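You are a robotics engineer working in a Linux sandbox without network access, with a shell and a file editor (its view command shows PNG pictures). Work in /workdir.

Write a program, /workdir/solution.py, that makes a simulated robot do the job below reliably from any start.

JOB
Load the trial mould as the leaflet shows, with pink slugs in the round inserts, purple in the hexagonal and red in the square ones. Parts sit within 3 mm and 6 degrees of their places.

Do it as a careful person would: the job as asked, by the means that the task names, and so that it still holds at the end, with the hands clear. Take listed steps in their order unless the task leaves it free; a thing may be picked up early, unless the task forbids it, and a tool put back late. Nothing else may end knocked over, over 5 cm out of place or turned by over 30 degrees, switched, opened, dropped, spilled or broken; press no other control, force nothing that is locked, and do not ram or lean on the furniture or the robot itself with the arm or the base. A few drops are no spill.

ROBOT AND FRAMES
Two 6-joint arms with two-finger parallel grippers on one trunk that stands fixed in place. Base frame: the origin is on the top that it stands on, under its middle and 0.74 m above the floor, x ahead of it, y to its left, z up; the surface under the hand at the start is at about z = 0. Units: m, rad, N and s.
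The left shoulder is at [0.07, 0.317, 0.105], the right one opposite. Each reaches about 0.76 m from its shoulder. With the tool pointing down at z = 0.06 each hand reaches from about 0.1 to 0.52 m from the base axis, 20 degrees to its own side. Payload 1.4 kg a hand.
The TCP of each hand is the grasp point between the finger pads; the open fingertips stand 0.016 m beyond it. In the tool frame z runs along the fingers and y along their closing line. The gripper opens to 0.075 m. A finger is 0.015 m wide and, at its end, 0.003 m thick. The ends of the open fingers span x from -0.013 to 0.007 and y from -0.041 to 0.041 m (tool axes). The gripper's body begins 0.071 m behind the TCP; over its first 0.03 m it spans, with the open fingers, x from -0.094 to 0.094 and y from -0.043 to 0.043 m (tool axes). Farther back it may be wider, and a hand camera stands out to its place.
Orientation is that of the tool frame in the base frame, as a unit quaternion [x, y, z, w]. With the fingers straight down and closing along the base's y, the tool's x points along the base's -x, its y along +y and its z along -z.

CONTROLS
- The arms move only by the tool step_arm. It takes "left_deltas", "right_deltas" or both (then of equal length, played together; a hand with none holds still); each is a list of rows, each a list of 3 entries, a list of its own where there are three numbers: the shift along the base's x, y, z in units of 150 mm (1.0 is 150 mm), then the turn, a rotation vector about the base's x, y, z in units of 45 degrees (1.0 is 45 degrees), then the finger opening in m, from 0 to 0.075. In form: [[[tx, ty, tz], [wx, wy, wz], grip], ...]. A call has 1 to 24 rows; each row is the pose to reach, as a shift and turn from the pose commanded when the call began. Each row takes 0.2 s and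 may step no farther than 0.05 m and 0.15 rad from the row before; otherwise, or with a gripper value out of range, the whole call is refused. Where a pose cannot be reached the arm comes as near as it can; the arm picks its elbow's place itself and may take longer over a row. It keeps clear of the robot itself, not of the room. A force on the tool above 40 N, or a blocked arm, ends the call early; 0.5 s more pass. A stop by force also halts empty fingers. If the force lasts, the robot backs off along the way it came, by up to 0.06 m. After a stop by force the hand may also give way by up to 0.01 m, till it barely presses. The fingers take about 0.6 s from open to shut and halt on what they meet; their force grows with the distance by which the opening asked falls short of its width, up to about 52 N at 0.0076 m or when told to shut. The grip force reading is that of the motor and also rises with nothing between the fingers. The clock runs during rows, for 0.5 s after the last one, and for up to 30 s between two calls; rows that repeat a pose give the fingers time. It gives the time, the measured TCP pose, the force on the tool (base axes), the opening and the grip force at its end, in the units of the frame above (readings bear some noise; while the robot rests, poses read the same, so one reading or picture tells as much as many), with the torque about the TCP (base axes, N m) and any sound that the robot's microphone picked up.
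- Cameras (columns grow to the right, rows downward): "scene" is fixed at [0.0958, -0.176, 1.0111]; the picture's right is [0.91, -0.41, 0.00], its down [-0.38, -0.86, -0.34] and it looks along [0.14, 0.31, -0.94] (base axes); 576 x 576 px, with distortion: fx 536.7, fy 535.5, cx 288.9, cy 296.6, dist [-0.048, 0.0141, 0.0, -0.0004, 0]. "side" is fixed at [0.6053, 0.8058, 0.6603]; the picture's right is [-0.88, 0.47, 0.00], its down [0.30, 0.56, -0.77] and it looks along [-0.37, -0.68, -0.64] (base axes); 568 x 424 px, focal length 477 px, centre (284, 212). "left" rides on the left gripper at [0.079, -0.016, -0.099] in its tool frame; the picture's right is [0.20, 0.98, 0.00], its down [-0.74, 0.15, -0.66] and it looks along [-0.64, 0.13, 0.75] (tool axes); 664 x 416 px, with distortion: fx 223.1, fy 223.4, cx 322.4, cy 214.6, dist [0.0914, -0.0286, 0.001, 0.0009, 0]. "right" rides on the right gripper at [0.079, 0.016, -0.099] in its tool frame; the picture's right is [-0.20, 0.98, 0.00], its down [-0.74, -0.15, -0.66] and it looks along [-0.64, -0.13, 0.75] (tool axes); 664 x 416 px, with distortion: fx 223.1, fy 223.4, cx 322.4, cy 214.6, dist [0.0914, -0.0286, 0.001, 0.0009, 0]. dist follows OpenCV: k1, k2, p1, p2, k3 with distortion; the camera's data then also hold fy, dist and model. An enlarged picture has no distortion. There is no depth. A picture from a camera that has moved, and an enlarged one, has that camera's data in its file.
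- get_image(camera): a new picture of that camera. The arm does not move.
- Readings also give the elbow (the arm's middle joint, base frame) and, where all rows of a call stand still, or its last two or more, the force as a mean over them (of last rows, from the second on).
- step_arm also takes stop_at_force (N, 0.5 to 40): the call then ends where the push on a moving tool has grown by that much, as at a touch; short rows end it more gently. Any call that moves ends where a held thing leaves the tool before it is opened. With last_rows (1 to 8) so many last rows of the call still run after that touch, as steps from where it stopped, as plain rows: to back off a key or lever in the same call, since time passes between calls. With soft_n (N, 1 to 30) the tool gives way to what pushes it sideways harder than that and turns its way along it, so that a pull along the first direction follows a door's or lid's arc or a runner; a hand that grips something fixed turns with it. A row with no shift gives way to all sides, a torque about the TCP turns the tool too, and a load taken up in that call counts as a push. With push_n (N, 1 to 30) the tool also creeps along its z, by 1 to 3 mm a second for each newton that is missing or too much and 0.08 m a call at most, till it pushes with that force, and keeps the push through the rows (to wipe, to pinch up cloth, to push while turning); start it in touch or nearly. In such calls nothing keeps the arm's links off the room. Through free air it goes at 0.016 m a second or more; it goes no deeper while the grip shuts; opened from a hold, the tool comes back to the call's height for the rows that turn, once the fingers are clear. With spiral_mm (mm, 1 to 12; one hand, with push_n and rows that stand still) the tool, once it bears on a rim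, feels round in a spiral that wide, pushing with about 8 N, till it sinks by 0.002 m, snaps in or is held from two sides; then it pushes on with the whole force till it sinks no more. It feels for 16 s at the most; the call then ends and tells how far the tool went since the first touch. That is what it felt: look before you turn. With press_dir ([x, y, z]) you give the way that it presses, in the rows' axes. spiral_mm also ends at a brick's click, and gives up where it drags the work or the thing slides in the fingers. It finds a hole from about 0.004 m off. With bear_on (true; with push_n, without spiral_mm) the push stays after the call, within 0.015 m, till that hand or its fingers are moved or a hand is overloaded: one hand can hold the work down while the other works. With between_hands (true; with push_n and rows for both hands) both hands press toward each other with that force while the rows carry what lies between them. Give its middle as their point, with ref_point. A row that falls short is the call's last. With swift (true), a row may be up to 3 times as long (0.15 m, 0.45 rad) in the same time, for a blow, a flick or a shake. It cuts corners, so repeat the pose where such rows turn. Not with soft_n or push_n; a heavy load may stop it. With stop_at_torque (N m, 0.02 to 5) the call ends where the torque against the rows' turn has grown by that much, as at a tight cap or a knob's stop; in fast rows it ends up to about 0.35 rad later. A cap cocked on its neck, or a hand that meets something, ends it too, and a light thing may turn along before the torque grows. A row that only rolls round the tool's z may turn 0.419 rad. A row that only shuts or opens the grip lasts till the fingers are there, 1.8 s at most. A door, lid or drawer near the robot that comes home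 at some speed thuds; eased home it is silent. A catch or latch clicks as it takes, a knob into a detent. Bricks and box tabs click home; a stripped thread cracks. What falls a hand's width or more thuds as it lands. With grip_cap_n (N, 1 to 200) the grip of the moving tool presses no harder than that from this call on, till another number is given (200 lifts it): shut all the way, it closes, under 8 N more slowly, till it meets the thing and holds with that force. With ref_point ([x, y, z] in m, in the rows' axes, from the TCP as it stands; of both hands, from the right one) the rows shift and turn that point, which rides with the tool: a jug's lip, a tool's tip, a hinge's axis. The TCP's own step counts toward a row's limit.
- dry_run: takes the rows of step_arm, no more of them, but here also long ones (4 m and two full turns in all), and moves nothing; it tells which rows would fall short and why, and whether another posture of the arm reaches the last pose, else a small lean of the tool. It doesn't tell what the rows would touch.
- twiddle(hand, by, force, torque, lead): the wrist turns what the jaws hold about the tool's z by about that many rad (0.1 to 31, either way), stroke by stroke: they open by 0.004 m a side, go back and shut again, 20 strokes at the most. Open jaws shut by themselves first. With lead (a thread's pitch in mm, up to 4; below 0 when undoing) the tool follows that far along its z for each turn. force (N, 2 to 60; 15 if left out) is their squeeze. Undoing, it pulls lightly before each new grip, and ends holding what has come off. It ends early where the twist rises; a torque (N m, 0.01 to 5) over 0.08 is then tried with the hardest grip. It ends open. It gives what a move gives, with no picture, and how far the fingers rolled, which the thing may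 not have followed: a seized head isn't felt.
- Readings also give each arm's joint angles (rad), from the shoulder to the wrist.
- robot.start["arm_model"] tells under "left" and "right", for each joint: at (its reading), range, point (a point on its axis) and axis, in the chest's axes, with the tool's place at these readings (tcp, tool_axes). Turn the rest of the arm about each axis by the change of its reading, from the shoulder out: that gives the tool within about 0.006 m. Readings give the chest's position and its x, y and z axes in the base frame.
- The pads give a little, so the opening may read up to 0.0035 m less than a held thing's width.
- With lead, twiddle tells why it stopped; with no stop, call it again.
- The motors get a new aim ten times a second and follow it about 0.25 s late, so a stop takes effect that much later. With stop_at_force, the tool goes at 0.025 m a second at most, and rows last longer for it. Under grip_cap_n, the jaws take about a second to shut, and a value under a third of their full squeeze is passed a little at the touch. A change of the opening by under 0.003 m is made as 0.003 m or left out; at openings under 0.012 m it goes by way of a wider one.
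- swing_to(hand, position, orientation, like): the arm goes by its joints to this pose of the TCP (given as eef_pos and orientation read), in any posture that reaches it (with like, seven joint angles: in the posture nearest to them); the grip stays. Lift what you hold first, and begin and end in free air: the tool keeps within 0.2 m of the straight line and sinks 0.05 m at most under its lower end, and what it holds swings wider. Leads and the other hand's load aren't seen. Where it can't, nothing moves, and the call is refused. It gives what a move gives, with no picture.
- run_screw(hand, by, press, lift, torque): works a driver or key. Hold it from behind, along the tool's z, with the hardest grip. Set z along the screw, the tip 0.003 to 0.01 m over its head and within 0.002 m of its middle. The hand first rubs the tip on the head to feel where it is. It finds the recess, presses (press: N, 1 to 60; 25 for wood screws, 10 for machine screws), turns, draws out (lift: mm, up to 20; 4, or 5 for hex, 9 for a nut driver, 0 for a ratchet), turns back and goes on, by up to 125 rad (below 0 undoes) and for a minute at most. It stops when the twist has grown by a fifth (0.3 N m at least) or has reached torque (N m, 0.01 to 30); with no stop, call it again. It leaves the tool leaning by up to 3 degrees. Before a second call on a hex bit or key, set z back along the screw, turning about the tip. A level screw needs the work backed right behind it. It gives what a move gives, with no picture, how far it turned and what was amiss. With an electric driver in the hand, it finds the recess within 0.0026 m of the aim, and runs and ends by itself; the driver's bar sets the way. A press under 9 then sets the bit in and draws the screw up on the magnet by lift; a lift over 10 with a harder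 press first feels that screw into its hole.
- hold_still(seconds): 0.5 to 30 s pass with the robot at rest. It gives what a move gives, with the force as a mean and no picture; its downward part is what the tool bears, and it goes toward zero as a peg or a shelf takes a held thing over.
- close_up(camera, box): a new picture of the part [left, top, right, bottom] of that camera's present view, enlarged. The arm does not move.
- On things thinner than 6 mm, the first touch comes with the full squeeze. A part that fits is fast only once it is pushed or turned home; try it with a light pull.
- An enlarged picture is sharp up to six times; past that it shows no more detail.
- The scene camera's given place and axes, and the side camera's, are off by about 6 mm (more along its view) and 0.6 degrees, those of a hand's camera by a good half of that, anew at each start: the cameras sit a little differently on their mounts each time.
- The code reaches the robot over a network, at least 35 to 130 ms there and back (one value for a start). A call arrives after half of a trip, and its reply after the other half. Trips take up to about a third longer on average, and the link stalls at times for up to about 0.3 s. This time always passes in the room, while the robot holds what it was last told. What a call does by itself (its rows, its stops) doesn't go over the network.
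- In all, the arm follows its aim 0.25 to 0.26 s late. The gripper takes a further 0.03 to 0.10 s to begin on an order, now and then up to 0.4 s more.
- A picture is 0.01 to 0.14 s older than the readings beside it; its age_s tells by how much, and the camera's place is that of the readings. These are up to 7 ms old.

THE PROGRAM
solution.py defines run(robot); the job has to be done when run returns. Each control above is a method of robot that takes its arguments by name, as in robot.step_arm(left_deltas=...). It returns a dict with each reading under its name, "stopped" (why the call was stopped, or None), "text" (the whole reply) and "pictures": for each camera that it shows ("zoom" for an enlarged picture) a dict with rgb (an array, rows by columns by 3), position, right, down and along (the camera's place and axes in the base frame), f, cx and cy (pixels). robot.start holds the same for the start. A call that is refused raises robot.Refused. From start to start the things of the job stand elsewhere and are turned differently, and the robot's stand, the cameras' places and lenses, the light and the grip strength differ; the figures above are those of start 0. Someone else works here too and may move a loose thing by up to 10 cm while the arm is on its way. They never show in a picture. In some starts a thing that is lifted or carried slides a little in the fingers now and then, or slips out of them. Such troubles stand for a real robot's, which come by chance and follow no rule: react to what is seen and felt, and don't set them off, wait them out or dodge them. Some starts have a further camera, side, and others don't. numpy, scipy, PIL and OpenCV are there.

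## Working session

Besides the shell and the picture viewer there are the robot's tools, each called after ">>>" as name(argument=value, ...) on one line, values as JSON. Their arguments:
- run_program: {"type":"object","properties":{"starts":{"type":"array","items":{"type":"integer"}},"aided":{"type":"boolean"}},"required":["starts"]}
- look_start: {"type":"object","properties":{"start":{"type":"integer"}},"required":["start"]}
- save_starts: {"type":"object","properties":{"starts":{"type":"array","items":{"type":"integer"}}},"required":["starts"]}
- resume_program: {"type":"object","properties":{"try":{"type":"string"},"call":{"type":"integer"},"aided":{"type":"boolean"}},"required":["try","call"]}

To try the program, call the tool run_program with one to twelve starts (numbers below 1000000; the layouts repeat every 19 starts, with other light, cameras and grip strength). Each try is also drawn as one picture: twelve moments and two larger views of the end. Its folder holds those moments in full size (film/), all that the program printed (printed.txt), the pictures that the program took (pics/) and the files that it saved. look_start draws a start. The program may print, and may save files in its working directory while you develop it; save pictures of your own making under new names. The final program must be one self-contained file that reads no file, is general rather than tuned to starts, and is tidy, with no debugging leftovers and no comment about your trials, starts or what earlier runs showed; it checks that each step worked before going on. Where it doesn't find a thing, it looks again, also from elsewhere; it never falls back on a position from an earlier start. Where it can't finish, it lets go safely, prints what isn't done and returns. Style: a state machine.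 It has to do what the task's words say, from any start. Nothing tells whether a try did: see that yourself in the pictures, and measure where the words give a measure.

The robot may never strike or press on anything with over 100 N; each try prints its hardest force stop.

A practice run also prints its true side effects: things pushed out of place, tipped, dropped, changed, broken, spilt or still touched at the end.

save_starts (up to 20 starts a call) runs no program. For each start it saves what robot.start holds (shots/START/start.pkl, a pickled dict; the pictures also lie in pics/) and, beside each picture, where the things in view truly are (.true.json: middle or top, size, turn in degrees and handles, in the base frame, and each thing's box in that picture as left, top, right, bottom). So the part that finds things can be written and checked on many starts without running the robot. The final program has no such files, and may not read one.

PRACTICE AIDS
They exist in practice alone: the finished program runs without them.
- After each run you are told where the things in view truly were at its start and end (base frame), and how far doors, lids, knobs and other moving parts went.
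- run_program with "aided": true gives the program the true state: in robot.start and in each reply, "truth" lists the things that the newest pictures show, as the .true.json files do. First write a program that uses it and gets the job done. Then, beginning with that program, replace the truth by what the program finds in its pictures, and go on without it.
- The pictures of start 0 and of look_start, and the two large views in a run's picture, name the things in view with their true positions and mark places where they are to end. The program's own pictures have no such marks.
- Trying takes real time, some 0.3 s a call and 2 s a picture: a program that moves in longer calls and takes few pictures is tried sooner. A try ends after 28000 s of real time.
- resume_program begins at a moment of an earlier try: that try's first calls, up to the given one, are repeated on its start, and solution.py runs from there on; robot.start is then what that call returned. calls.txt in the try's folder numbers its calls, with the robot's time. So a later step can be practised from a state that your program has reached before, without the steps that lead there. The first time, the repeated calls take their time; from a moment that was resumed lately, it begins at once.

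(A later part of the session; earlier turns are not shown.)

```bash
cd /workdir; ls runs | tail -3; cat runs/013*/notes.txt | head -150
```

```text
012_start104
012_start110
013_start101
  0 FIND_MOULD  t=0
  3  recognise mould q0.78 s0.91 c0.94 at(237 -363 -2.3|2.3)
  3 CALIBRATE  t=4
  5  learn mould q0.77 s0.84 c0.00 at(236 -370 -5.3|2.5) d(-1.6 -6.5 -5.3|2.5 -0.1)
  7  learn mould q0.74 s0.77 c0.00 at(222 -363 -0.1|0.2) d(1.7 0.1 -0.1|0.2 0.2)
  9  learn mould q0.72 s0.63 c0.00 at(220 -360 0.7|0.9) d(-0.8 0.0 0.7|0.9 0.1)
 11  learn mould q0.74 s0.74 c0.00 at(220 -363 0.1|0.2) d(0.1 0.0 0.1|0.2 -0.0)
 13  learn mould q0.77 s0.73 c0.00 at(219 -363 0.4|0.4) d(-1.2 0.4 0.4|0.4 -0.2)
 15  learn mould q0.78 s0.60 c0.00 at(221 -364 -0.5|0.1) d(0.7 -0.4 -0.5|0.1 0.1)
 17  learn mould q0.74 s0.68 c0.00 at(221 -365 -0.0|0.1) d(0.3 -0.1 -0.0|0.1 -0.2)
 17 SURVEY  t=25
 19  learn mould q0.77 s0.93 c0.00 at(221 -363 -0.2|0.5) d(0.2 1.0 -0.2|0.5 0.1)
 19  recognise lid q0.29 s0.26 c0.93 at(243 -364 0.3|0.3)
 19  recognise lid q0.40 s0.76 c0.81 at(200 -607 -0.9|0.9)
 19  recognise rack q0.85 s0.51 c0.87 at(414 -104 1.5|0.7)
 19  recognise tray q0.62 s0.73 c0.80 at(203 -611 -3.6|1.2)
 20  recognise pink slug q0.89 s0.78 c0.99 at(248 -565 1.7|0.2)
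 21  recognise pink slug q0.72 s0.55 c0.96 at(157 -634 7.1|0.7)
 22  recognise purple slug q0.86 s0.88 c0.92 at(203 -544 2.5|0.4)
 23  recognise purple slug q0.91 s0.82 c0.93 at(226 -614 1.6|0.4)
 24  recognise red slug q0.89 s0.92 c0.95 at(180 -593 2.0|0.4)
 25  recognise red slug q0.87 s0.93 c0.95 at(203 -663 1.3|0.3)
 26  recognise round insert q0.83 s0.92 c0.73 at(251 -55 3.0|0.3)
 27  recognise round insert q0.86 s0.90 c0.78 at(186 -139 2.2|0.4)
 28  recognise hexagonal insert q0.76 s0.82 c0.47 at(390 -317 0.4|0.5)
 29  recognise hexagonal insert q0.19 s0.85 c0.73 at(265 -527 -0.1|0.3)
 30  recognise hexagonal insert q0.22 s0.91 c0.60 at(208 -645 4.6|0.1)
 31  recognise hexagonal insert q0.20 s0.91 c0.63 at(229 -597 4.4|0.0)
 32  recognise hexagonal insert q0.19 s0.86 c0.30 at(416 -598 0.1|0.2)
 33  recognise hexagonal insert q0.14 s0.82 c0.96 at(170 -280 29.0|0.0)
 34  recognise hexagonal insert q0.21 s0.93 c0.94 at(154 -579 4.3|0.1)
 35  recognise square insert q0.82 s0.84 c0.97 at(294 -126 1.7|0.5)
 36  recognise square insert q0.19 s0.92 c0.42 at(403 -69 0.6|0.3)
 37  recognise square insert q0.18 s0.85 c0.42 at(418 -27 2.4|0.1)
 38  recognise square insert q0.23 s0.71 c0.47 at(396 -106 -0.4|0.4)
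 40  learn mould q0.75 s0.90 c0.00 at(219 -364 -0.6|0.2) d(-0.5 -0.7 -0.6|0.2 -0.2)
 40  recognise lid q0.25 s0.26 c0.96 at(243 -366 -0.4|1.1)
 40  recognise lid q0.40 s0.74 c0.77 at(204 -603 -2.3|0.5)
 40  recognise rack q0.65 s0.46 c0.72 at(413 -114 0.0|1.0)
 41  recognise hexagonal insert q0.24 s0.91 c0.45 at(406 -199 0.5|0.2)
 42  recognise hexagonal insert q0.19 s0.79 c0.92 at(132 -628 2.5|0.2)
 43  recognise hexagonal insert q0.20 s0.74 c0.84 at(175 -648 2.2|0.1)
 44  recognise hexagonal insert q0.20 s0.50 c0.04 at(71 -380 0.4|0.1)
 45  recognise hexagonal insert q0.16 s0.90 c0.38 at(506 -239 0.6|0.2)
 46  recognise hexagonal insert q0.18 s0.67 c0.49 at(184 -493 -0.9|0.1)
 47  recognise hexagonal insert q0.17 s0.85 c0.59 at(170 -448 28.1|0.4)
 48  recognise square insert q0.30 s0.89 c0.36 at(377 -213 0.1|0.4)
 49  recognise square insert q0.20 s0.94 c0.36 at(383 -169 2.8|0.3)
 50  recognise square insert q0.19 s0.95 c0.35 at(389 -148 0.6|0.2)
 52  learn mould q0.73 s0.67 c0.00 at(220 -364 -0.7|0.4) d(-0.8 -1.3 -0.7|0.4 -0.1)
 52  recognise lid q0.16 s0.16 c0.98 at(220 -374 -1.2|0.2)
 52  recognise lid q0.41 s0.64 c0.85 at(202 -611 -3.8|2.2)
 53  recognise hexagonal insert q0.14 s0.81 c0.89 at(71 -381 -0.0|0.3)
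 54  recognise hexagonal insert q0.07 s0.92 c0.46 at(-117 -469 -0.3|0.1)
 55  recognise hexagonal insert q0.14 s0.83 c0.94 at(40 -380 1.6|0.1)
 56  recognise hexagonal insert q0.16 s0.84 c0.75 at(179 -506 3.9|0.6)
 57  recognise hexagonal insert q0.10 s0.93 c0.34 at(-144 -588 1.8|0.1)
 58  recognise hexagonal insert q0.15 s0.70 c0.46 at(309 -463 -0.8|0.2)
 59  recognise hexagonal insert q0.15 s0.88 c0.56 at(401 -450 -1.1|0.1)
 61  learn mould q0.88 s0.01 c0.00 at(221 -365 0.5|0.1) d(1.2 -2.1 0.5|0.1 0.1)
 61  recognise lid q0.48 s0.70 c0.85 at(205 -606 -2.8|0.7)
 61  recognise lid q0.64 s0.82 c0.87 at(391 -553 2.3|0.2)
 62  recognise hexagonal insert q0.18 s0.75 c0.91 at(139 -637 3.9|0.1)
 63  recognise hexagonal insert q0.20 s0.88 c0.98 at(268 -546 6.0|0.2)
 64  recognise hexagonal insert q0.18 s0.36 c0.44 at(417 -572 6.2|0.1)
 65  recognise hexagonal insert q0.18 s0.78 c0.95 at(181 -658 2.2|0.2)
 66  recognise hexagonal insert q0.15 s0.74 c0.70 at(229 -631 3.3|0.1)
 67  recognise hexagonal insert q0.16 s0.43 c0.44 at(412 -542 6.7|0.1)
 68  recognise hexagonal insert q0.14 s0.69 c0.93 at(402 -465 5.7|0.2)
 70  learn mould q0.86 s0.07 c0.00 at(222 -363 1.0|0.0) d(1.6 -0.4 1.0|0.0 -0.0)
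 71  recognise hexagonal insert q0.28 s0.88 c0.70 at(417 -193 -0.5|0.1)
 72  recognise hexagonal insert q0.17 s0.87 c0.66 at(277 -531 -0.4|0.2)
 73  recognise hexagonal insert q0.17 s0.84 c0.17 at(264 -467 31.9|0.2)
 74  recognise hexagonal insert q0.17 s0.80 c0.72 at(245 -591 6.3|0.2)
 75  recognise hexagonal insert q0.12 s0.88 c0.42 at(319 -458 6.2|0.1)
 76  recognise hexagonal insert q0.16 s0.82 c0.57 at(407 -446 6.2|0.3)
 78  learn mould q0.00 s0.00 c0.00 at(220 -363 0.0|0.0) d(0.0 0.0 0.0|0.0 0.0)
 78  recognise rack q0.84 s0.92 c0.76 at(416 -102 2.7|1.0)
 79  recognise thermometer q0.78 s0.79 c0.74 at(396 -203 9.9|0.4)
 80  recognise guide pin q0.87 s0.56 c0.81 at(426 -50 14.6|0.5)
 81  recognise guide pin q0.88 s0.56 c0.72 at(434 -3 15.1|0.6)
 82  recognise guide pin q0.86 s0.56 c0.72 at(408 -145 13.5|0.5)
 83  recognise guide pin q0.86 s0.56 c0.77 at(417 -98 14.1|0.5)
 84  recognise hexagonal insert q0.16 s0.82 c0.45 at(519 -228 -0.1|0.1)
 85  recognise hexagonal insert q0.17 s0.89 c0.25 at(412 -429 -2.4|0.4)
 86  recognise hexagonal insert q0.18 s0.47 c1.00 at(412 -487 6.6|0.0)
 87  recognise square insert q0.27 s0.49 c0.23 at(414 -31 29.2|0.2)
 88  recognise square insert q0.42 s0.61 c0.00 at(377 -209 30.9|0.6)
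 89  recognise square insert q0.19 s0.38 c0.21 at(406 -73 29.2|0.2)
 91  learn mould q0.00 s0.00 c0.00 at(220 -363 0.0|0.0) d(0.0 0.0 0.0|0.0 0.0)
 92  recognise hexagonal insert q0.12 s0.88 c0.04 at(82 191 -1.0|0.4)
 93  recognise hexagonal insert q0.16 s0.86 c0.34 at(505 -220 -1.7|0.7)
 94  recognise hexagonal insert q0.18 s0.76 c0.80 at(68 235 0.1|0.3)
 95  recognise square insert q0.47 s0.46 c0.41 at(375 -206 2.6|0.8)
 96  recognise square insert q0.25 s0.08 c0.06 at(426 -38 29.8|0.0)
 97  recognise square insert q0.18 s0.60 c0.30 at(404 -71 27.8|0.4)
 98  recognise square insert q0.46 s0.28 c0.37 at(385 -163 1.9|0.6)
 99  recognise square insert q0.18 s0.64 c0.21 at(382 -138 29.0|0.4)
100  recognise square insert q0.21 s0.47 c0.12 at(424 12 27.6|0.1)
102  learn mould q0.69 s0.44 c0.00 at(219 -361 -1.8|0.9) d(-1.0 2.0 -1.8|0.9 0.1)
103  recognise hexagonal insert q0.77 s0.85 c0.67 at(57 -101 3.4|0.9)
104  recognise square insert q0.43 s0.64 c0.43 at(372 -209 2.2|0.4)
105  recognise square insert q0.85 s0.74 c0.88 at(113 -94 3.3|0.8)
107  learn mould q0.79 s0.85 c0.00 at(220 -361 -1.8|0.5) d(-0.6 1.1 -1.8|0.5 0.0)
107 CHOOSE  t=130
108  plan seatings 0.0 0.4935
108 PICK hexagonal insert t=130
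110  pick hexagonal insert q0.80 s0.86 c0.75 at(391 -317 1.3|0.5) d(1.2 0.0 0.9|0.2 -0.6)
112  pick hexagonal insert q0.88 s0.86 c0.67 at(390 -317 1.4|0.6) d(-1.0 -0.6 0.1|0.1 -0.0)
116  grip hexagonal insert 0.0297
117 CARRY hexagonal insert t=139
118  hold hexagonal insert q0.74 s0.71 c0.00 at(394 -316 88.4|0.4) d(1.3 -0.2 1.4|0.3 0.1)
120 ALIGN hexagonal insert t=142
122  hold hexagonal insert q0.82 s0.71 c0.00 at(247 -364 89.6|0.9) d(0.6 -0.0 -2.8|0.9 -0.2)
122  sight mould q0.77 s0.79 c0.00 at(219 -364 -0.0|0.5) d(-1.3 -0.4 -0.0|0.5 -0.1)
122  miss 17.1947
125  hold hexagonal insert q0.81 s0.71 c0.00 at(247 -365 33.8|0.4) d(-0.2 0.1 0.4|0.0 0.1)
125  sight mould q0.76 s0.73 c0.00 at(218 -364 0.2|0.4) d(-0.6 0.2 0.2|0.1 0.0)
125  miss 1.0333
127 INSERT hexagonal insert t=150
128  left 0.978 0.2933
130 CHECK hexagonal insert t=153
131  check hexagonal insert q0.78 s0.68 c0.00 at(246 -365 14.6|0.9) d(-0.2 -0.6 0.6|0.5 -0.3)
131 CHOOSE  t=154
132  plan seatings 0.0 0.3153
132 PICK round insert t=155
134  pick round insert q0.82 s0.87 c0.66 at(253 -52 4.9|0.6) d(1.2 2.9 1.9|0.3 1.0)
136  pick round insert q0.82 s0.87 c0.65 at(253 -53 4.8|0.8) d(-0.1 -0.9 -0.1|0.1 0.7)
139  grip round insert 0.0313
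140 CARRY round insert t=163
141  hold round insert q0.91 s0.73 c0.00 at(253 -53 86.1|0.9) d(-1.1 0.4 0.4|0.2 0.1)
143 ALIGN round insert t=167
145  hold round insert q0.89 s0.74 c0.00 at(246 -315 92.6|0.3) d(0.0 0.0 -0.0|0.0 0.6)
145  sight mould q0.74 s0.85 c0.00 at(219 -363 0.5|0.4) d(1.0 0.6 0.5|0.4 0.1)
145  miss 17.7757
148  hold round insert q0.87 s0.74 c0.00 at(248 -313 34.9|0.3) d(-0.1 0.0 0.1|0.1 0.6)
148  sight mould q0.71 s0.78 c0.00 at(218 -363 0.5|0.4) d(-1.2 0.1 0.0|0.1 0.1)
148  miss 1.6391
149 INSERT round insert t=173
150  left 1.4008 0.7282
152 CHECK round insert t=176
153  check round insert q0.83 s0.67 c0.00 at(247 -314 15.5|0.5) d(0.2 -0.2 0.7|0.1 -0.6)
153 CHOOSE  t=177
154  plan seatings 0.0 0.5412
154 PICK square insert t=177
156  pick square insert q0.88 s0.87 c0.74 at(295 -126 3.1|0.6) d(1.2 0.9 1.4|0.2 -0.5)
158  pick square insert q0.88 s0.85 c0.97 at(294 -125 3.2|0.4) d(-0.8 0.4 0.1|0.2 0.1)
163  grip square insert 0.0279
164 CARRY square insert t=186
165  hold square insert q0.90 s0.65 c0.00 at(292 -127 86.0|0.4) d(-0.9 0.2 0.6|0.2 -0.1)
```

```bash
cd /workdir && grep -v "recognise" runs/013*/notes.txt | sed -n 95,330p | cut -c1-150
```

```text
198  hold square insert q0.86 s0.62 c0.00 at(188 -413 31.9|0.7) d(-0.0 0.0 0.1|0.1 -0.0)
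198  sight mould q0.76 s0.73 c0.00 at(218 -364 -0.4|0.3) d(0.1 0.2 0.5|0.1 0.0)
198  miss 1.1752
199 INSERT square insert t=232
200  left 1.0603 0.8253
202 CHECK square insert t=235
203  check square insert q0.84 s0.73 c0.00 at(189 -415 14.4|0.3) d(-0.2 -1.6 0.7|0.2 -0.2)
203 CHOOSE  t=236
204  plan seatings 0.0 0.3734
204 PICK round insert t=237
206  pick round insert q0.81 s0.87 c0.66 at(186 -138 3.2|0.5) d(0.5 1.4 1.0|0.2 1.6)
208  pick round insert q0.81 s0.87 c0.66 at(186 -138 2.8|0.5) d(-0.0 -0.3 -0.4|0.1 1.7)
212  grip round insert 0.0316
213 CARRY round insert t=246
214  hold round insert q0.90 s0.70 c0.00 at(186 -137 88.9|0.6) d(-1.7 0.2 0.5|0.2 0.3)
216 ALIGN round insert t=249
218  hold round insert q0.86 s0.70 c0.00 at(189 -315 89.9|0.3) d(0.0 -0.0 -0.1|0.0 -0.1)
218  sight mould q0.66 s0.66 c0.00 at(219 -363 -0.6|0.5) d(0.4 0.5 -0.6|0.5 -0.3)
218  miss 17.6069
221  hold round insert q0.87 s0.70 c0.00 at(192 -313 34.6|0.4) d(-0.1 0.1 0.2|0.1 -0.2)
221  sight mould q0.64 s0.54 c0.00 at(218 -362 -0.2|0.6) d(-0.5 1.2 0.4|0.1 0.2)
221  miss 1.8167
223 INSERT round insert t=257
224  left 0.5682 0.2473
226 CHECK round insert t=260
227  check round insert q0.83 s0.66 c0.00 at(192 -312 14.9|0.5) d(0.4 -0.0 0.5|0.0 -0.4)
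227 CHOOSE  t=261
229  plan seatings 0.0 0.8525
229 PICK hexagonal insert t=262
231  pick hexagonal insert q0.81 s0.86 c0.74 at(56 -100 3.5|1.5) d(-0.8 0.8 0.1|0.7 -0.2)
233  pick hexagonal insert q0.80 s0.85 c0.67 at(56 -100 3.6|1.5) d(-0.3 -0.8 0.2|0.1 -0.2)
236  grip hexagonal insert 0.0297
237 CARRY hexagonal insert t=270
238  hold hexagonal insert q0.71 s0.70 c0.00 at(56 -98 90.5|1.6) d(0.7 -0.1 0.8|0.2 0.5)
241 ALIGN hexagonal insert t=285
243  hold hexagonal insert q0.73 s0.65 c0.00 at(189 -360 89.8|0.1) d(-0.0 -0.1 -0.1|0.1 -0.2)
243  sight mould q0.68 s0.61 c0.00 at(219 -363 -0.2|0.3) d(0.8 -0.8 -0.2|0.3 0.2)
243  miss 17.3911
246  hold hexagonal insert q0.84 s0.70 c0.00 at(188 -361 34.3|0.1) d(-0.1 0.1 0.1|0.1 -0.0)
246  sight mould q0.69 s0.57 c0.00 at(218 -363 -0.2|0.4) d(-0.8 0.0 -0.0|0.5 -0.3)
246  miss 2.3725
248 INSERT hexagonal insert t=293
249  left 0.6655 0.8845
251 CHECK hexagonal insert t=297
252  check hexagonal insert q0.72 s0.62 c0.00 at(190 -361 14.7|1.3) d(-0.1 0.7 0.7|1.0 0.2)
252 CHOOSE  t=297
253  plan seatings 5.0 4.6568
253 PICK red slug t=298
255  pick red slug q0.88 s0.81 c0.91 at(201 -666 5.2|0.3) d(-2.0 -2.3 3.9|0.5 0.3)
257  pick red slug q0.91 s0.81 c0.93 at(200 -665 5.2|0.4) d(-1.6 0.5 0.1|0.0 0.0)
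260  grip red slug 0.0166
261 CARRY red slug t=306
262  hold red slug q0.92 s0.48 c0.00 at(199 -665 89.0|0.4) d(-0.2 -0.4 0.6|0.1 -0.2)
264 ALIGN red slug t=309
266  hold red slug q0.92 s0.48 c0.00 at(246 -415 88.9|0.3) d(0.1 -0.1 -0.1|0.1 -0.1)
266  sight mould q0.70 s0.61 c0.00 at(220 -364 0.0|0.2) d(1.3 -1.2 0.0|0.2 0.1)
266  miss 12.6252
269  hold red slug q0.88 s0.48 c0.00 at(245 -413 50.0|0.1) d(-0.2 0.1 0.2|0.2 -0.2)
269  sight mould q0.69 s0.60 c0.00 at(219 -363 0.3|0.5) d(-0.7 0.5 0.3|0.6 -0.1)
269  miss 2.1922
271 INSERT red slug t=315
272  left 0.9118 1.4325
274 CHECK red slug t=318
275  check red slug q0.79 s0.51 c0.00 at(245 -414 31.0|0.8) d(-0.5 0.6 1.1|0.3 -0.1)
275 CHOOSE  t=319
276  plan seatings 0.0 0.3967
276 PICK purple slug t=320
278  pick purple slug q0.88 s0.80 c0.86 at(223 -615 4.5|0.4) d(-2.3 -1.1 3.0|0.4 0.1)
280  pick purple slug q0.89 s0.80 c0.89 at(222 -615 4.4|0.3) d(-1.1 -0.1 -0.1|0.1 -0.2)
282  grip purple slug 0.0169
283 CARRY purple slug t=327
284  hold purple slug q0.89 s0.50 c0.00 at(224 -616 91.3|0.2) d(0.8 0.2 1.2|0.2 0.1)
286 ALIGN purple slug t=330
288  hold purple slug q0.91 s0.51 c0.00 at(244 -362 92.6|0.3) d(-0.0 0.0 -0.0|0.1 0.1)
288  sight mould q0.65 s0.82 c0.00 at(219 -363 0.4|0.5) d(-0.1 0.5 0.4|0.5 0.1)
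288  miss 13.9767
291  hold purple slug q0.91 s0.50 c0.00 at(247 -365 47.4|0.2) d(-0.0 -0.0 0.0|0.1 0.1)
291  sight mould q0.66 s0.76 c0.00 at(218 -363 0.2|0.3) d(-0.8 -0.5 -0.3|0.2 -0.3)
291  miss 1.6669
293 INSERT purple slug t=337
294  left 1.0544 0.6094
296 CHECK purple slug t=340
297  check purple slug q0.86 s0.51 c0.00 at(246 -364 30.4|0.6) d(-0.4 0.4 0.4|0.3 0.0)
297 CHOOSE  t=341
298  plan seatings 0.0 0.6612
298 PICK pink slug t=342
300  pick pink slug q0.86 s0.80 c0.99 at(155 -643 5.5|0.4) d(-1.5 -8.7 -1.5|0.7 -0.2)
302  pick pink slug q0.87 s0.80 c0.99 at(155 -642 5.4|0.4) d(-0.4 0.4 -0.2|0.1 0.1)
306  grip pink slug 0.0168
307 CARRY pink slug t=350
308  hold pink slug q0.87 s0.49 c0.00 at(153 -644 89.9|1.4) d(-1.4 -1.5 1.1|1.2 0.6)
310 ALIGN pink slug t=354
312  hold pink slug q0.91 s0.49 c0.00 at(247 -314 91.6|0.2) d(-0.1 0.1 0.1|0.1 0.2)
312  sight mould q0.68 s0.87 c0.00 at(219 -363 -0.1|0.4) d(1.1 0.7 -0.1|0.4 0.3)
312  miss 13.528
315  hold pink slug q0.92 s0.49 c0.00 at(249 -314 47.2|0.1) d(-0.1 0.0 0.2|0.0 0.2)
315  sight mould q0.67 s0.83 c0.00 at(218 -363 0.1|0.3) d(-0.9 -0.2 0.2|0.2 -0.2)
315  miss 0.998
318 INSERT pink slug t=362
319  left 0.5398 1.1192
321 CHECK pink slug t=365
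322  check pink slug q0.89 s0.51 c0.00 at(247 -313 30.9|0.2) d(-0.8 0.3 0.8|0.2 0.0)
322 CHOOSE  t=365
323  plan seatings 0.0 0.2355
323 PICK pink slug t=366
325  pick pink slug q0.86 s0.80 c0.99 at(246 -566 4.7|0.2) d(-1.9 -0.6 3.0|0.2 -0.2)
327  pick pink slug q0.87 s0.80 c0.99 at(246 -565 4.5|0.3) d(-0.3 0.6 -0.1|0.0 0.5)
331  grip pink slug 0.0168
332 CARRY pink slug t=374
333  hold pink slug q0.92 s0.46 c0.00 at(246 -566 90.8|0.3) d(0.5 -1.3 1.9|0.3 0.1)
333 SET_DOWN pink slug t=374
340 CHECK pink slug t=384
341  check pink slug q0.89 s0.80 c0.00 at(172 -94 4.0|0.7) d(0.4 1.3 -0.1|0.7 0.1)
341 CHOOSE  t=386
342  plan seatings 0.0 0.3564
342 PICK red slug t=387
345  pick red slug q0.88 s0.80 c0.91 at(178 -594 4.5|0.4) d(-2.4 -0.7 2.6|0.4 -0.3)
347  pick red slug q0.03 s0.53 c0.00 at(182 -607 22.0|88.5) d(4.3 -13.2 17.5|88.2 6.2)
347 ! PICK: the red slug is not where it was
347 RECOVER red slug t=394
348 REVIEW  t=395
350  sight mould q0.70 s0.86 c0.00 at(219 -363 -0.4|0.2) d(0.7 -0.4 -0.4|0.2 0.2)
351  inspect hexagonal insert q0.80 s0.44 c0.00 at(247 -364 13.5|0.7) d(0.1 0.3 0.1|0.5 -0.0)
352  inspect round insert q0.88 s0.46 c0.00 at(248 -314 14.6|0.3) d(-0.4 -0.4 1.2|0.4 -0.6)
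353  inspect square insert q0.87 s0.42 c0.00 at(245 -414 13.7|0.3) d(-0.5 -0.4 0.2|0.1 -0.0)
354  inspect square insert q0.85 s0.61 c0.00 at(190 -413 14.2|0.3) d(0.4 -0.3 0.4|0.4 0.2)
355  inspect round insert q0.87 s0.66 c0.00 at(192 -313 14.9|0.4) d(-0.2 0.2 1.4|0.5 -0.3)
356  inspect hexagonal insert q0.68 s0.62 c0.00 at(191 -362 13.9|1.0) d(0.0 0.3 0.2|0.9 0.4)
357  inspect red slug q0.83 s0.50 c0.00 at(245 -414 29.9|0.8) d(-0.9 0.2 0.4|0.7 -0.2)
358  inspect purple slug q0.80 s0.50 c0.00 at(247 -364 29.4|0.4) d(-0.2 0.2 -0.1|0.2 -0.0)
359  inspect pink slug q0.82 s0.37 c0.00 at(247 -314 29.7|0.3) d(-0.8 -0.3 0.3|0.3 -0.0)
360  inspect pink slug q0.36 s0.51 c0.00 at(190 -313 29.5|0.3) d(-2.3 -0.1 -0.1|0.3 -0.0)
361  inspect purple slug q0.25 s0.50 c0.00 at(191 -362 29.3|0.5) d(-0.4 0.6 -0.4|0.3 0.0)
362  inspect red slug q0.40 s0.49 c0.00 at(188 -410 27.8|0.9) d(-1.8 3.1 -1.9|0.7 -0.0)
364  sight mould q0.69 s0.89 c0.00 at(218 -363 -0.2|0.4) d(-0.5 0.1 0.2|0.3 0.1)
365  inspect hexagonal insert q0.80 s0.44 c0.00 at(247 -364 14.2|0.6) d(0.6 0.2 0.7|0.1 0.1)
366  inspect round insert q0.86 s0.46 c0.00 at(248 -314 14.3|0.3) d(0.3 -0.6 0.8|0.4 -0.1)
367  inspect square insert q0.87 s0.41 c0.00 at(246 -414 13.9|0.3) d(0.3 -0.6 0.3|0.2 -0.0)
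368  inspect square insert q0.84 s0.61 c0.00 at(191 -413 14.2|0.2) d(1.1 -0.5 0.2|0.2 0.1)
369  inspect round insert q0.90 s0.66 c0.00 at(192 -313 14.7|0.4) d(0.7 -0.0 0.8|0.4 0.0)
370  inspect hexagonal insert q0.75 s0.68 c0.00 at(191 -363 14.1|1.6) d(0.3 -0.1 0.2|1.2 0.3)
371  inspect red slug q0.85 s0.50 c0.00 at(245 -414 30.2|0.9) d(-0.4 0.1 0.6|0.5 -0.2)
372  inspect purple slug q0.81 s0.50 c0.00 at(247 -364 29.6|0.5) d(0.4 0.3 0.1|0.1 0.1)
373  inspect pink slug q0.84 s0.50 c0.00 at(247 -314 30.0|0.6) d(-0.4 -0.6 0.5|0.2 0.0)
374  inspect pink slug q0.38 s0.50 c0.00 at(190 -315 29.1|0.8) d(-2.1 -2.3 -0.9|0.6 -0.0)
375  inspect purple slug q0.30 s0.51 c0.00 at(190 -362 30.2|0.6) d(-0.5 0.7 0.2|0.2 -0.1)
376  inspect red slug q0.37 s0.51 c0.00 at(188 -412 29.6|0.5) d(-1.9 1.2 -0.4|0.2 -0.0)
376 CHOOSE  t=418
376 SURVEY  t=418
494 CHOOSE  t=732
494 SURVEY  t=732
497 CHOOSE  t=737
498  plan seatings 0.0 0.6389
498 PICK square insert t=739
500  pick square insert q0.84 s0.49 c0.47 at(245 -414 13.2|0.5) d(-0.1 -1.2 -1.5|0.4 -0.3)
502  pick square insert q0.88 s0.57 c0.48 at(244 -415 14.2|0.6) d(-0.9 -0.5 0.9|0.2 -0.0)
504  grip square insert 0.0279
505 CARRY square insert t=749
506  hold square insert q0.80 s0.63 c0.00 at(247 -415 86.6|0.3) d(0.7 0.6 0.4|0.3 0.2)
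508 ALIGN square insert t=751
510  hold square insert q0.80 s0.68 c0.00 at(246 -414 91.4|0.3) d(0.0 0.0 -0.1|0.1 0.1)
510  sight mould q0.75 s0.56 c0.00 at(218 -364 0.4|0.1) d(-0.2 -0.7 0.4|0.1 -0.1)
510  miss 17.4471
513  hold square insert q0.80 s0.63 c0.00 at(244 -415 34.7|0.2) d(-0.2 0.1 0.2|0.1 0.0)
513  sight mould q0.76 s0.50 c0.00 at(218 -364 -0.1|0.3) d(-0.2 0.1 -0.5|0.2 -0.1)
513  miss 1.4725
514 INSERT square insert t=760
515  left 11.958 0.4285
516  left2 1.6042
518 CHECK square insert t=764
519  check square insert q0.88 s0.61 c0.00 at(245 -414 14.5|0.6) d(0.4 0.3 0.9|0.5 0.0)
519 CHOOSE  t=765
520  plan seatings 0.0 0.7183
520 PICK hexagonal insert t=766
522  pick hexagonal insert q0.87 s0.53 c0.61 at(246 -362 14.4|1.3) d(-0.2 -0.2 -1.0|0.6 -0.1)
524  pick hexagonal insert q0.89 s0.51 c0.61 at(246 -362 14.3|0.9) d(-0.2 -0.2 -0.1|0.4 -0.0)
526  grip hexagonal insert 0.0297
527 CARRY hexagonal insert t=775
528  hold hexagonal insert q0.76 s0.71 c0.00 at(246 -363 89.9|0.2) d(0.9 -0.5 0.7|0.7 0.2)
530 ALIGN hexagonal insert t=780
532  hold hexagonal insert q0.74 s0.71 c0.00 at(247 -364 89.6|0.6) d(0.0 -0.1 -0.2|0.2 -0.1)
532  sight mould q0.78 s0.61 c0.00 at(219 -363 0.3|0.4) d(1.0 0.5 0.3|0.4 0.4)
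532  miss 16.9418
535  hold hexagonal insert q0.80 s0.71 c0.00 at(248 -363 34.7|0.3) d(-0.1 -0.0 0.1|0.2 -0.1)
535  sight mould q0.75 s0.57 c0.00 at(218 -363 0.1|0.3) d(-0.7 0.5 -0.2|0.1 -0.1)
535  miss 1.5942
538 INSERT hexagonal insert t=791
539  left 1.3733 0.845
541 CHECK hexagonal insert t=796
542  check hexagonal insert q0.86 s0.59 c0.00 at(247 -364 14.7|0.8) d(0.2 -0.4 0.7|0.6 0.0)
542 CHOOSE  t=797
543  plan seatings 0.0 0.6733
543 PICK round insert t=798
545  pick round insert q0.85 s0.60 c0.29 at(247 -314 15.1|0.5) d(-0.1 -0.3 -0.7|0.3 -0.6)
547  pick round insert q0.86 s0.48 c0.30 at(247 -314 14.9|0.5) d(-0.2 -0.4 -0.2|0.1 -1.2)
549  grip round insert 0.0315
550 CARRY round insert t=806
551  hold round insert q0.83 s0.69 c0.00 at(249 -313 86.4|0.8) d(-0.1 1.3 -0.4|0.9 0.3)
553 ALIGN round insert t=808
555  hold round insert q0.83 s0.69 c0.00 at(247 -312 90.1|0.6) d(0.0 0.0 -0.0|0.0 0.4)
555  sight mould q0.74 s0.70 c0.00 at(218 -363 0.7|0.4) d(0.1 0.3 0.7|0.4 -0.1)
555  miss 17.0127
558  hold round insert q0.82 s0.70 c0.00 at(247 -314 35.9|0.8) d(-0.2 0.0 0.1|0.1 0.2)
558  sight mould q0.73 s0.66 c0.00 at(217 -363 0.6|0.5) d(-1.3 -0.8 -0.1|0.1 -0.3)
558  miss 0.9373
560 INSERT round insert t=817
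561  left 0.6353 1.2626
563 CHECK round insert t=821
564  check round insert q0.84 s0.55 c0.00 at(247 -313 15.3|0.5) d(0.6 1.5 0.7|0.2 0.4)
564 CHOOSE  t=821
565  plan restings 90.0 2.3214
565 PICK square insert t=822
567  pick square insert q0.83 s0.73 c0.91 at(190 -413 14.3|0.3) d(14.9 -4.5 -18.9|89.7 -2.3)
568  plan seatings 0.0 0.272
570  pick square insert q0.83 s0.61 c0.90 at(190 -414 14.2|0.3) d(-0.1 -1.2 -0.1|0.3 -0.2)
572  pick square insert q0.86 s0.72 c0.88 at(189 -414 14.0|0.3) d(-0.3 0.5 -0.1|0.1 0.1)
574  grip square insert 0.0279
575 CARRY square insert t=844
576  hold square insert q0.92 s0.69 c0.00 at(192 -413 90.8|0.2) d(0.3 1.2 0.5|0.3 0.1)
578 ALIGN square insert t=847
580  hold square insert q0.91 s0.64 c0.00 at(188 -413 89.8|0.3) d(-0.1 -0.0 0.0|0.1 0.0)
580  sight mould q0.73 s0.66 c0.00 at(218 -365 -0.3|0.3) d(0.7 -1.3 -0.3|0.3 -0.0)
580  miss 17.1475
583  hold square insert q0.89 s0.64 c0.00 at(188 -415 31.7|0.4) d(-0.1 0.1 0.1|0.1 -0.1)
583  sight mould q0.78 s0.63 c0.00 at(218 -363 -0.5|0.4) d(0.4 1.2 -0.2|0.1 0.3)
583  miss 2.4886
586  hold square insert q0.85 s0.64 c0.00 at(188 -414 32.3|0.4) d(0.0 -0.0 -0.0|0.0 -0.0)
586  sight mould q0.78 s0.63 c0.00 at(218 -363 -0.2|0.4) d(-0.3 0.3 0.3|0.1 0.1)
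586  miss 1.3953
588 INSERT square insert t=861
589  left 0.566 0.9994
591 CHECK square insert t=866
592  check square insert q0.84 s0.61 c0.00 at(190 -413 14.3|0.3) d(0.4 0.0 0.3|0.4 0.1)
592 CHOOSE  t=867
593  plan seatings 0.0 0.4786
593 PICK hexagonal insert t=868
```

View /workdir/runs/013_start101/film.png

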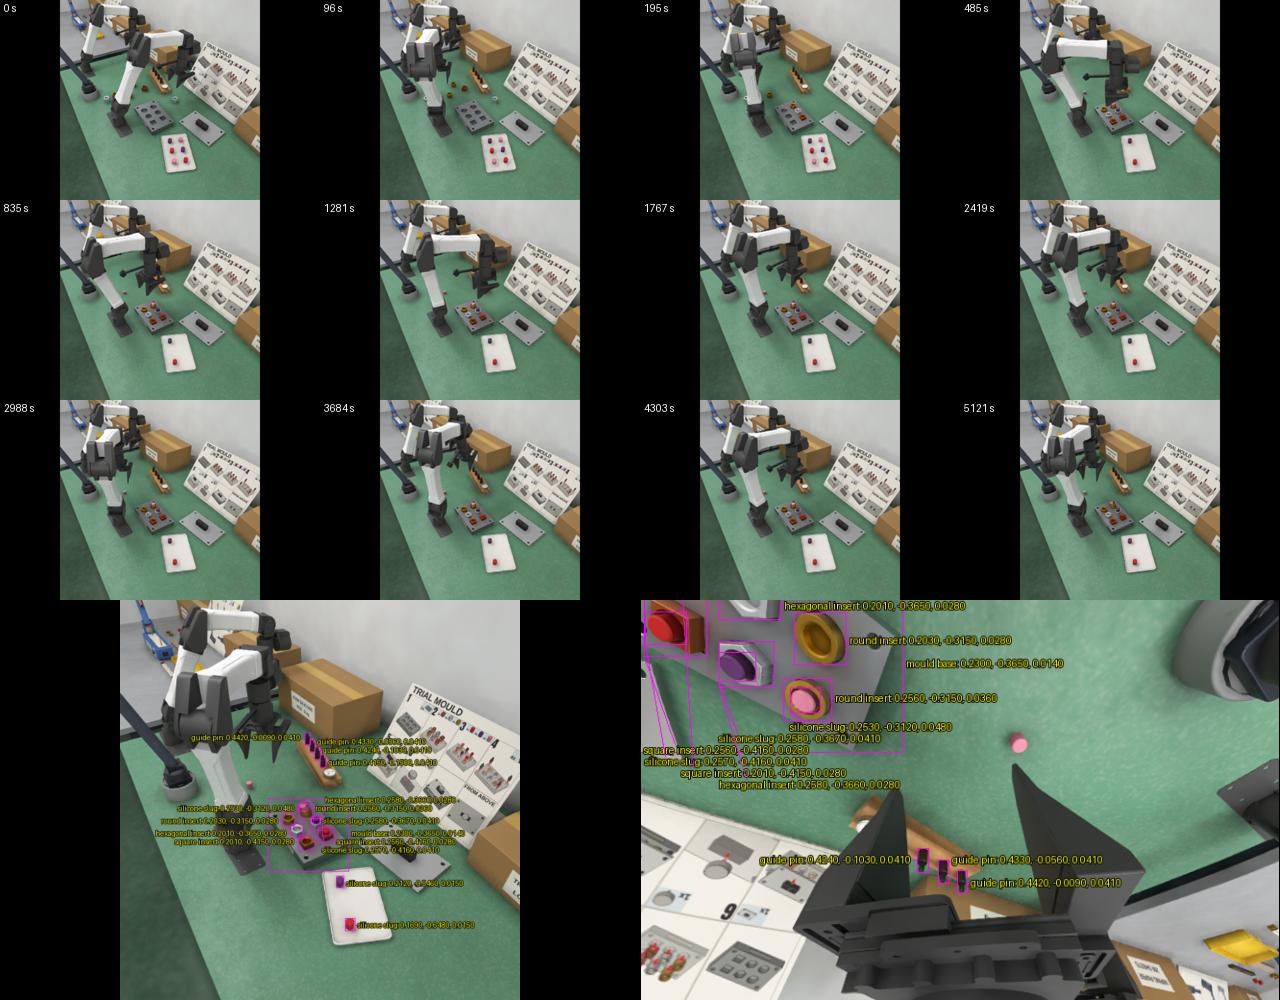

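```bash
cd /workdir && grep -E "^ *[0-9]+ ([A-Z]|!)" runs/013*/notes.txt | awk '$1>590' | cut -c1-100 | awk '{printf "%s; ", $0} END{print ""}' | fold -w 200 | head -60; awk '$1>=376 && $1<=497' runs/013*/notes.txt | grep -E "q0\.[5-9]" | cut -c1-120
```

```text
591 CHECK square insert t=866; 592 CHOOSE  t=867; 593 PICK hexagonal insert t=868; 600 CARRY hexagonal insert t=879; 603 ALIGN hexagonal insert t=881; 610 INSERT hexagonal insert t=891; 613 CHECK hexa
gonal insert t=895; 614 CHOOSE  t=896; 615 PICK round insert t=897; 622 ! PICK: the round insert has left the fingers; 622 RECOVER round insert t=905; 623 REVIEW  t=906; 639 CHOOSE  t=925; 639 SURVEY 
 t=925; 752 CHOOSE  t=1408; 752 SURVEY  t=1408; 793 CHOOSE  t=1834; 794 PICK square insert t=1836; 801 CARRY square insert t=1844; 804 ALIGN square insert t=1845; 811 INSERT square insert t=1853; 814 
CHECK square insert t=1857; 815 CHOOSE  t=1857; 816 PICK hexagonal insert t=1858; 823 ! PICK: the hexagonal insert has left the fingers; 823 RECOVER hexagonal insert t=1865; 824 REVIEW  t=1866; 836 CH
OOSE  t=1879; 836 SURVEY  t=1879; 935 CHOOSE  t=2243; 935 SURVEY  t=2243; 943 CHOOSE  t=2329; 944 PICK square insert t=2334; 952 CARRY square insert t=2344; 955 ALIGN square insert t=2346; 961 INSERT 
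square insert t=2355; 964 CHECK square insert t=2360; 965 CHOOSE  t=2361; 966 PICK hexagonal insert t=2362; 973 CARRY hexagonal insert t=2370; 976 ALIGN hexagonal insert t=2374; 981 INSERT hexagonal i
nsert t=2381; 984 CHECK hexagonal insert t=2386; 985 CHOOSE  t=2386; 986 PICK round insert t=2387; 993 CARRY round insert t=2395; 996 ALIGN round insert t=2398; 1001 INSERT round insert t=2404; 1004 C
HECK round insert t=2408; 1005 CHOOSE  t=2408; 1006 PICK square insert t=2409; 1013 CARRY square insert t=2418; 1016 ALIGN square insert t=2422; 1023 INSERT square insert t=2431; 1026 CHECK square ins
ert t=2435; 1027 CHOOSE  t=2435; 1028 PICK hexagonal insert t=2436; 1040 CARRY hexagonal insert t=2445; 1043 ALIGN hexagonal insert t=2448; 1051 INSERT hexagonal insert t=2457; 1054 CHECK hexagonal in
sert t=2460; 1055 CHOOSE  t=2461; 1056 PICK round insert t=2462; 1063 CARRY round insert t=2469; 1066 ALIGN round insert t=2470; 1073 INSERT round insert t=2478; 1076 CHECK round insert t=2481; 1077 C
HOOSE  t=2482; 1078 PICK red slug t=2483; 1086 ! PICK: the fingers missed the red slug; 1086 RECOVER red slug t=2489; 1088 REVIEW  t=2491; 1124 CHOOSE  t=2544; 1124 SURVEY  t=2544; 1261 CHOOSE  t=3177
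; 1261 SURVEY  t=3177; 1281 CHOOSE  t=3395; 1282 PICK square insert t=3399; 1290 CARRY square insert t=3409; 1293 ALIGN square insert t=3414; 1299 INSERT square insert t=3424; 1302 CHECK square insert
 t=3428; 1303 CHOOSE  t=3429; 1304 PICK hexagonal insert t=3429; 1311 CARRY hexagonal insert t=3439; 1314 ALIGN hexagonal insert t=3443; 1320 INSERT hexagonal insert t=3452; 1323 CHECK hexagonal inser
t t=3455; 1324 CHOOSE  t=3456; 1325 PICK round insert t=3457; 1333 CARRY round insert t=3467; 1336 ALIGN round insert t=3469; 1343 INSERT round insert t=3479; 1346 CHECK round insert t=3482; 1347 CHOO
SE  t=3483; 1348 PICK square insert t=3484; 1355 ! PICK: the square insert has left the fingers; 1355 RECOVER square insert t=3495; 1357 REVIEW  t=3498; 1375 CHOOSE  t=3525; 1375 SURVEY  t=3525; 1509 
CHOOSE  t=4093; 1509 SURVEY  t=4093; 1569 CHOOSE  t=4700; 1569 SURVEY  t=4700; 1604 CHOOSE  t=4998; 1605 PICK square insert t=5002; 1615 CARRY square insert t=5012; 1618 ALIGN square insert t=5017; 16
26 INSERT square insert t=5026; 1629 CHECK square insert t=5029; 1630 CHOOSE  t=5030; 1631 PICK hexagonal insert t=5030; 1638 CARRY hexagonal insert t=5040; 1641 ALIGN hexagonal insert t=5054; 1649 IN
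SERT hexagonal insert t=5074; 1652 CHECK hexagonal insert t=5079; 1653 CHOOSE  t=5079; 1654 PICK round insert t=5080; 1663 CARRY round insert t=5089; 1666 ALIGN round insert t=5091; 1672 INSERT round 
insert t=5100; 1675 CHECK round insert t=5104; 1676 CHOOSE  t=5105; 1677 PICK square insert t=5106; 1684 CARRY square insert t=5115; 1687 ALIGN square insert t=5120; 1692 INSERT square insert t=5127; 
1695 CHECK square insert t=5132; 1696 CHOOSE  t=5133; 1697 PICK hexagonal insert t=5133; 1705 CARRY hexagonal insert t=5142; 1708 ALIGN hexagonal insert t=5144; 1719 INSERT hexagonal insert t=5159; 17
22 CHECK hexagonal insert t=5166; 1723 CHOOSE  t=5167; 1724 PICK round insert t=5167; 1733 CARRY round insert t=5178; 1736 ALIGN round insert t=5180; 1744 INSERT round insert t=5190; 1747 CHECK round 
insert t=5193; 1748 CHOOSE  t=5194; 1749 PICK red slug t=5195; 1756 ! PICK: the fingers missed the red slug; 1756 RECOVER red slug t=5204; 1758 REVIEW  t=5206; 1793 CHOOSE  t=5254; 1793 SURVEY  t=5254
; 1931 CHOOSE  t=5724; 1931 SURVEY  t=5724; 1952 CHOOSE  t=5914; 1953 PICK square insert t=5917; 1962 CARRY square insert t=5926; 1965 ALIGN square insert t=5931; 1973 INSERT square insert t=5940; 197
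6 CHECK square insert t=5943; 1977 CHOOSE  t=5944; 1978 PICK hexagonal insert t=5944; 1986 CARRY hexagonal insert t=5952; 1989 ALIGN hexagonal insert t=5964; 1995 INSERT hexagonal insert t=5981; 1998 
CHECK hexagonal insert t=5984; 1999 CHOOSE  t=5985; 2000 PICK round insert t=5986; 2008 ! PICK: the round insert has left the fingers; 2008 RECOVER round insert t=5995; 2009 REVIEW  t=5995; 2024 CHOOS
E  t=6013; 2024 SURVEY  t=6013; 2154 CHOOSE  t=6682; 2154 SURVEY  t=6682; 2186 CHOOSE  t=6920; 2186 SURVEY  t=6920; 2206 CHOOSE  t=6956; 2206 SURVEY  t=6956; 2224 CHOOSE  t=6979; 2224 SURVEY  t=6979; 
2244 CHOOSE  t=7011; 2244 GIVE_UP round insert t=7011; 2244 FINISH round insert t=7011; 2244 ! Not done: 2 x round insert; 2244 ! Not done: 2 x hexagonal insert; 2244 ! Not done: 2 x square insert; 22
44 ! Not done: 2 x pink slug; 2244 ! Not done: 2 x purple slug; 2244 ! Not done: 2 x red slug; 2244 ! Not done: 4 x guide pin; 2244 ! Not done: 1 x lid; 2244 ! Not done: 1 x thermometer; 
378  recognise rack q0.84 s0.51 c0.85 at(414 -105 0.2|0.4)
378  recognise tray q0.62 s0.68 c0.94 at(200 -610 -0.8|0.4)
379  recognise pink slug q0.64 s0.80 c0.79 at(248 -314 30.2|0.4)
380  recognise pink slug q0.88 s0.90 c0.97 at(173 -96 1.8|0.3)
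382  recognise purple slug q0.92 s0.66 c0.93 at(201 -544 2.6|0.2)
383  recognise red slug q0.68 s0.82 c0.80 at(247 -414 28.5|0.1)
384  recognise round insert q0.51 s0.68 c0.60 at(189 -311 23.5|0.3)
385  recognise round insert q0.85 s0.58 c0.34 at(247 -314 15.8|0.7)
399  recognise square insert q0.75 s0.54 c0.75 at(175 -409 33.2|89.9)
400  recognise square insert q0.83 s0.46 c0.49 at(245 -413 14.7|0.6)
402  recognise rack q0.65 s0.46 c0.74 at(414 -113 -0.3|1.0)
403  recognise purple slug q0.64 s0.81 c0.84 at(248 -365 28.4|0.2)
404  recognise red slug q0.91 s0.61 c0.93 at(156 -648 1.9|0.2)
405  recognise round insert q0.50 s0.68 c0.67 at(189 -314 24.1|0.2)
422  recognise round insert q0.67 s0.34 c0.68 at(187 -315 26.3|0.4)
435  recognise hexagonal insert q0.74 s0.68 c1.00 at(191 -364 14.6|0.5)
437  recognise lid q0.63 s0.83 c0.88 at(392 -556 -0.0|0.4)
461  recognise rack q0.84 s0.92 c0.76 at(417 -104 2.9|1.0)
462  recognise thermometer q0.80 s0.72 c0.74 at(397 -205 10.5|0.4)
463  recognise guide pin q0.88 s0.56 c0.80 at(436 -4 14.9|0.5)
464  recognise guide pin q0.87 s0.56 c0.77 at(427 -52 14.8|0.4)
465  recognise guide pin q0.87 s0.56 c0.73 at(409 -147 13.7|0.4)
466  recognise guide pin q0.86 s0.55 c0.77 at(418 -100 14.2|0.4)
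467  recognise hexagonal insert q0.51 s0.75 c1.00 at(552 -241 16.2|88.9)
475  recognise hexagonal insert q0.52 s0.75 c0.98 at(536 -240 19.7|94.5)
476  recognise hexagonal insert q0.54 s0.75 c1.00 at(541 -240 20.1|94.5)
480  recognise round insert q0.60 s0.68 c0.56 at(190 -309 19.9|0.8)
487  recognise hexagonal insert q0.53 s0.79 c1.00 at(537 -241 20.0|89.1)
489  recognise hexagonal insert q0.53 s0.79 c1.00 at(537 -241 20.0|89.1)
492  recognise round insert q0.52 s0.68 c0.57 at(189 -309 22.5|0.5)
494  recognise hexagonal insert q0.66 s0.46 c0.65 at(247 -362 15.3|0.7)
497  recognise round insert q0.81 s0.66 c0.71 at(193 -311 15.7|0.6)
```

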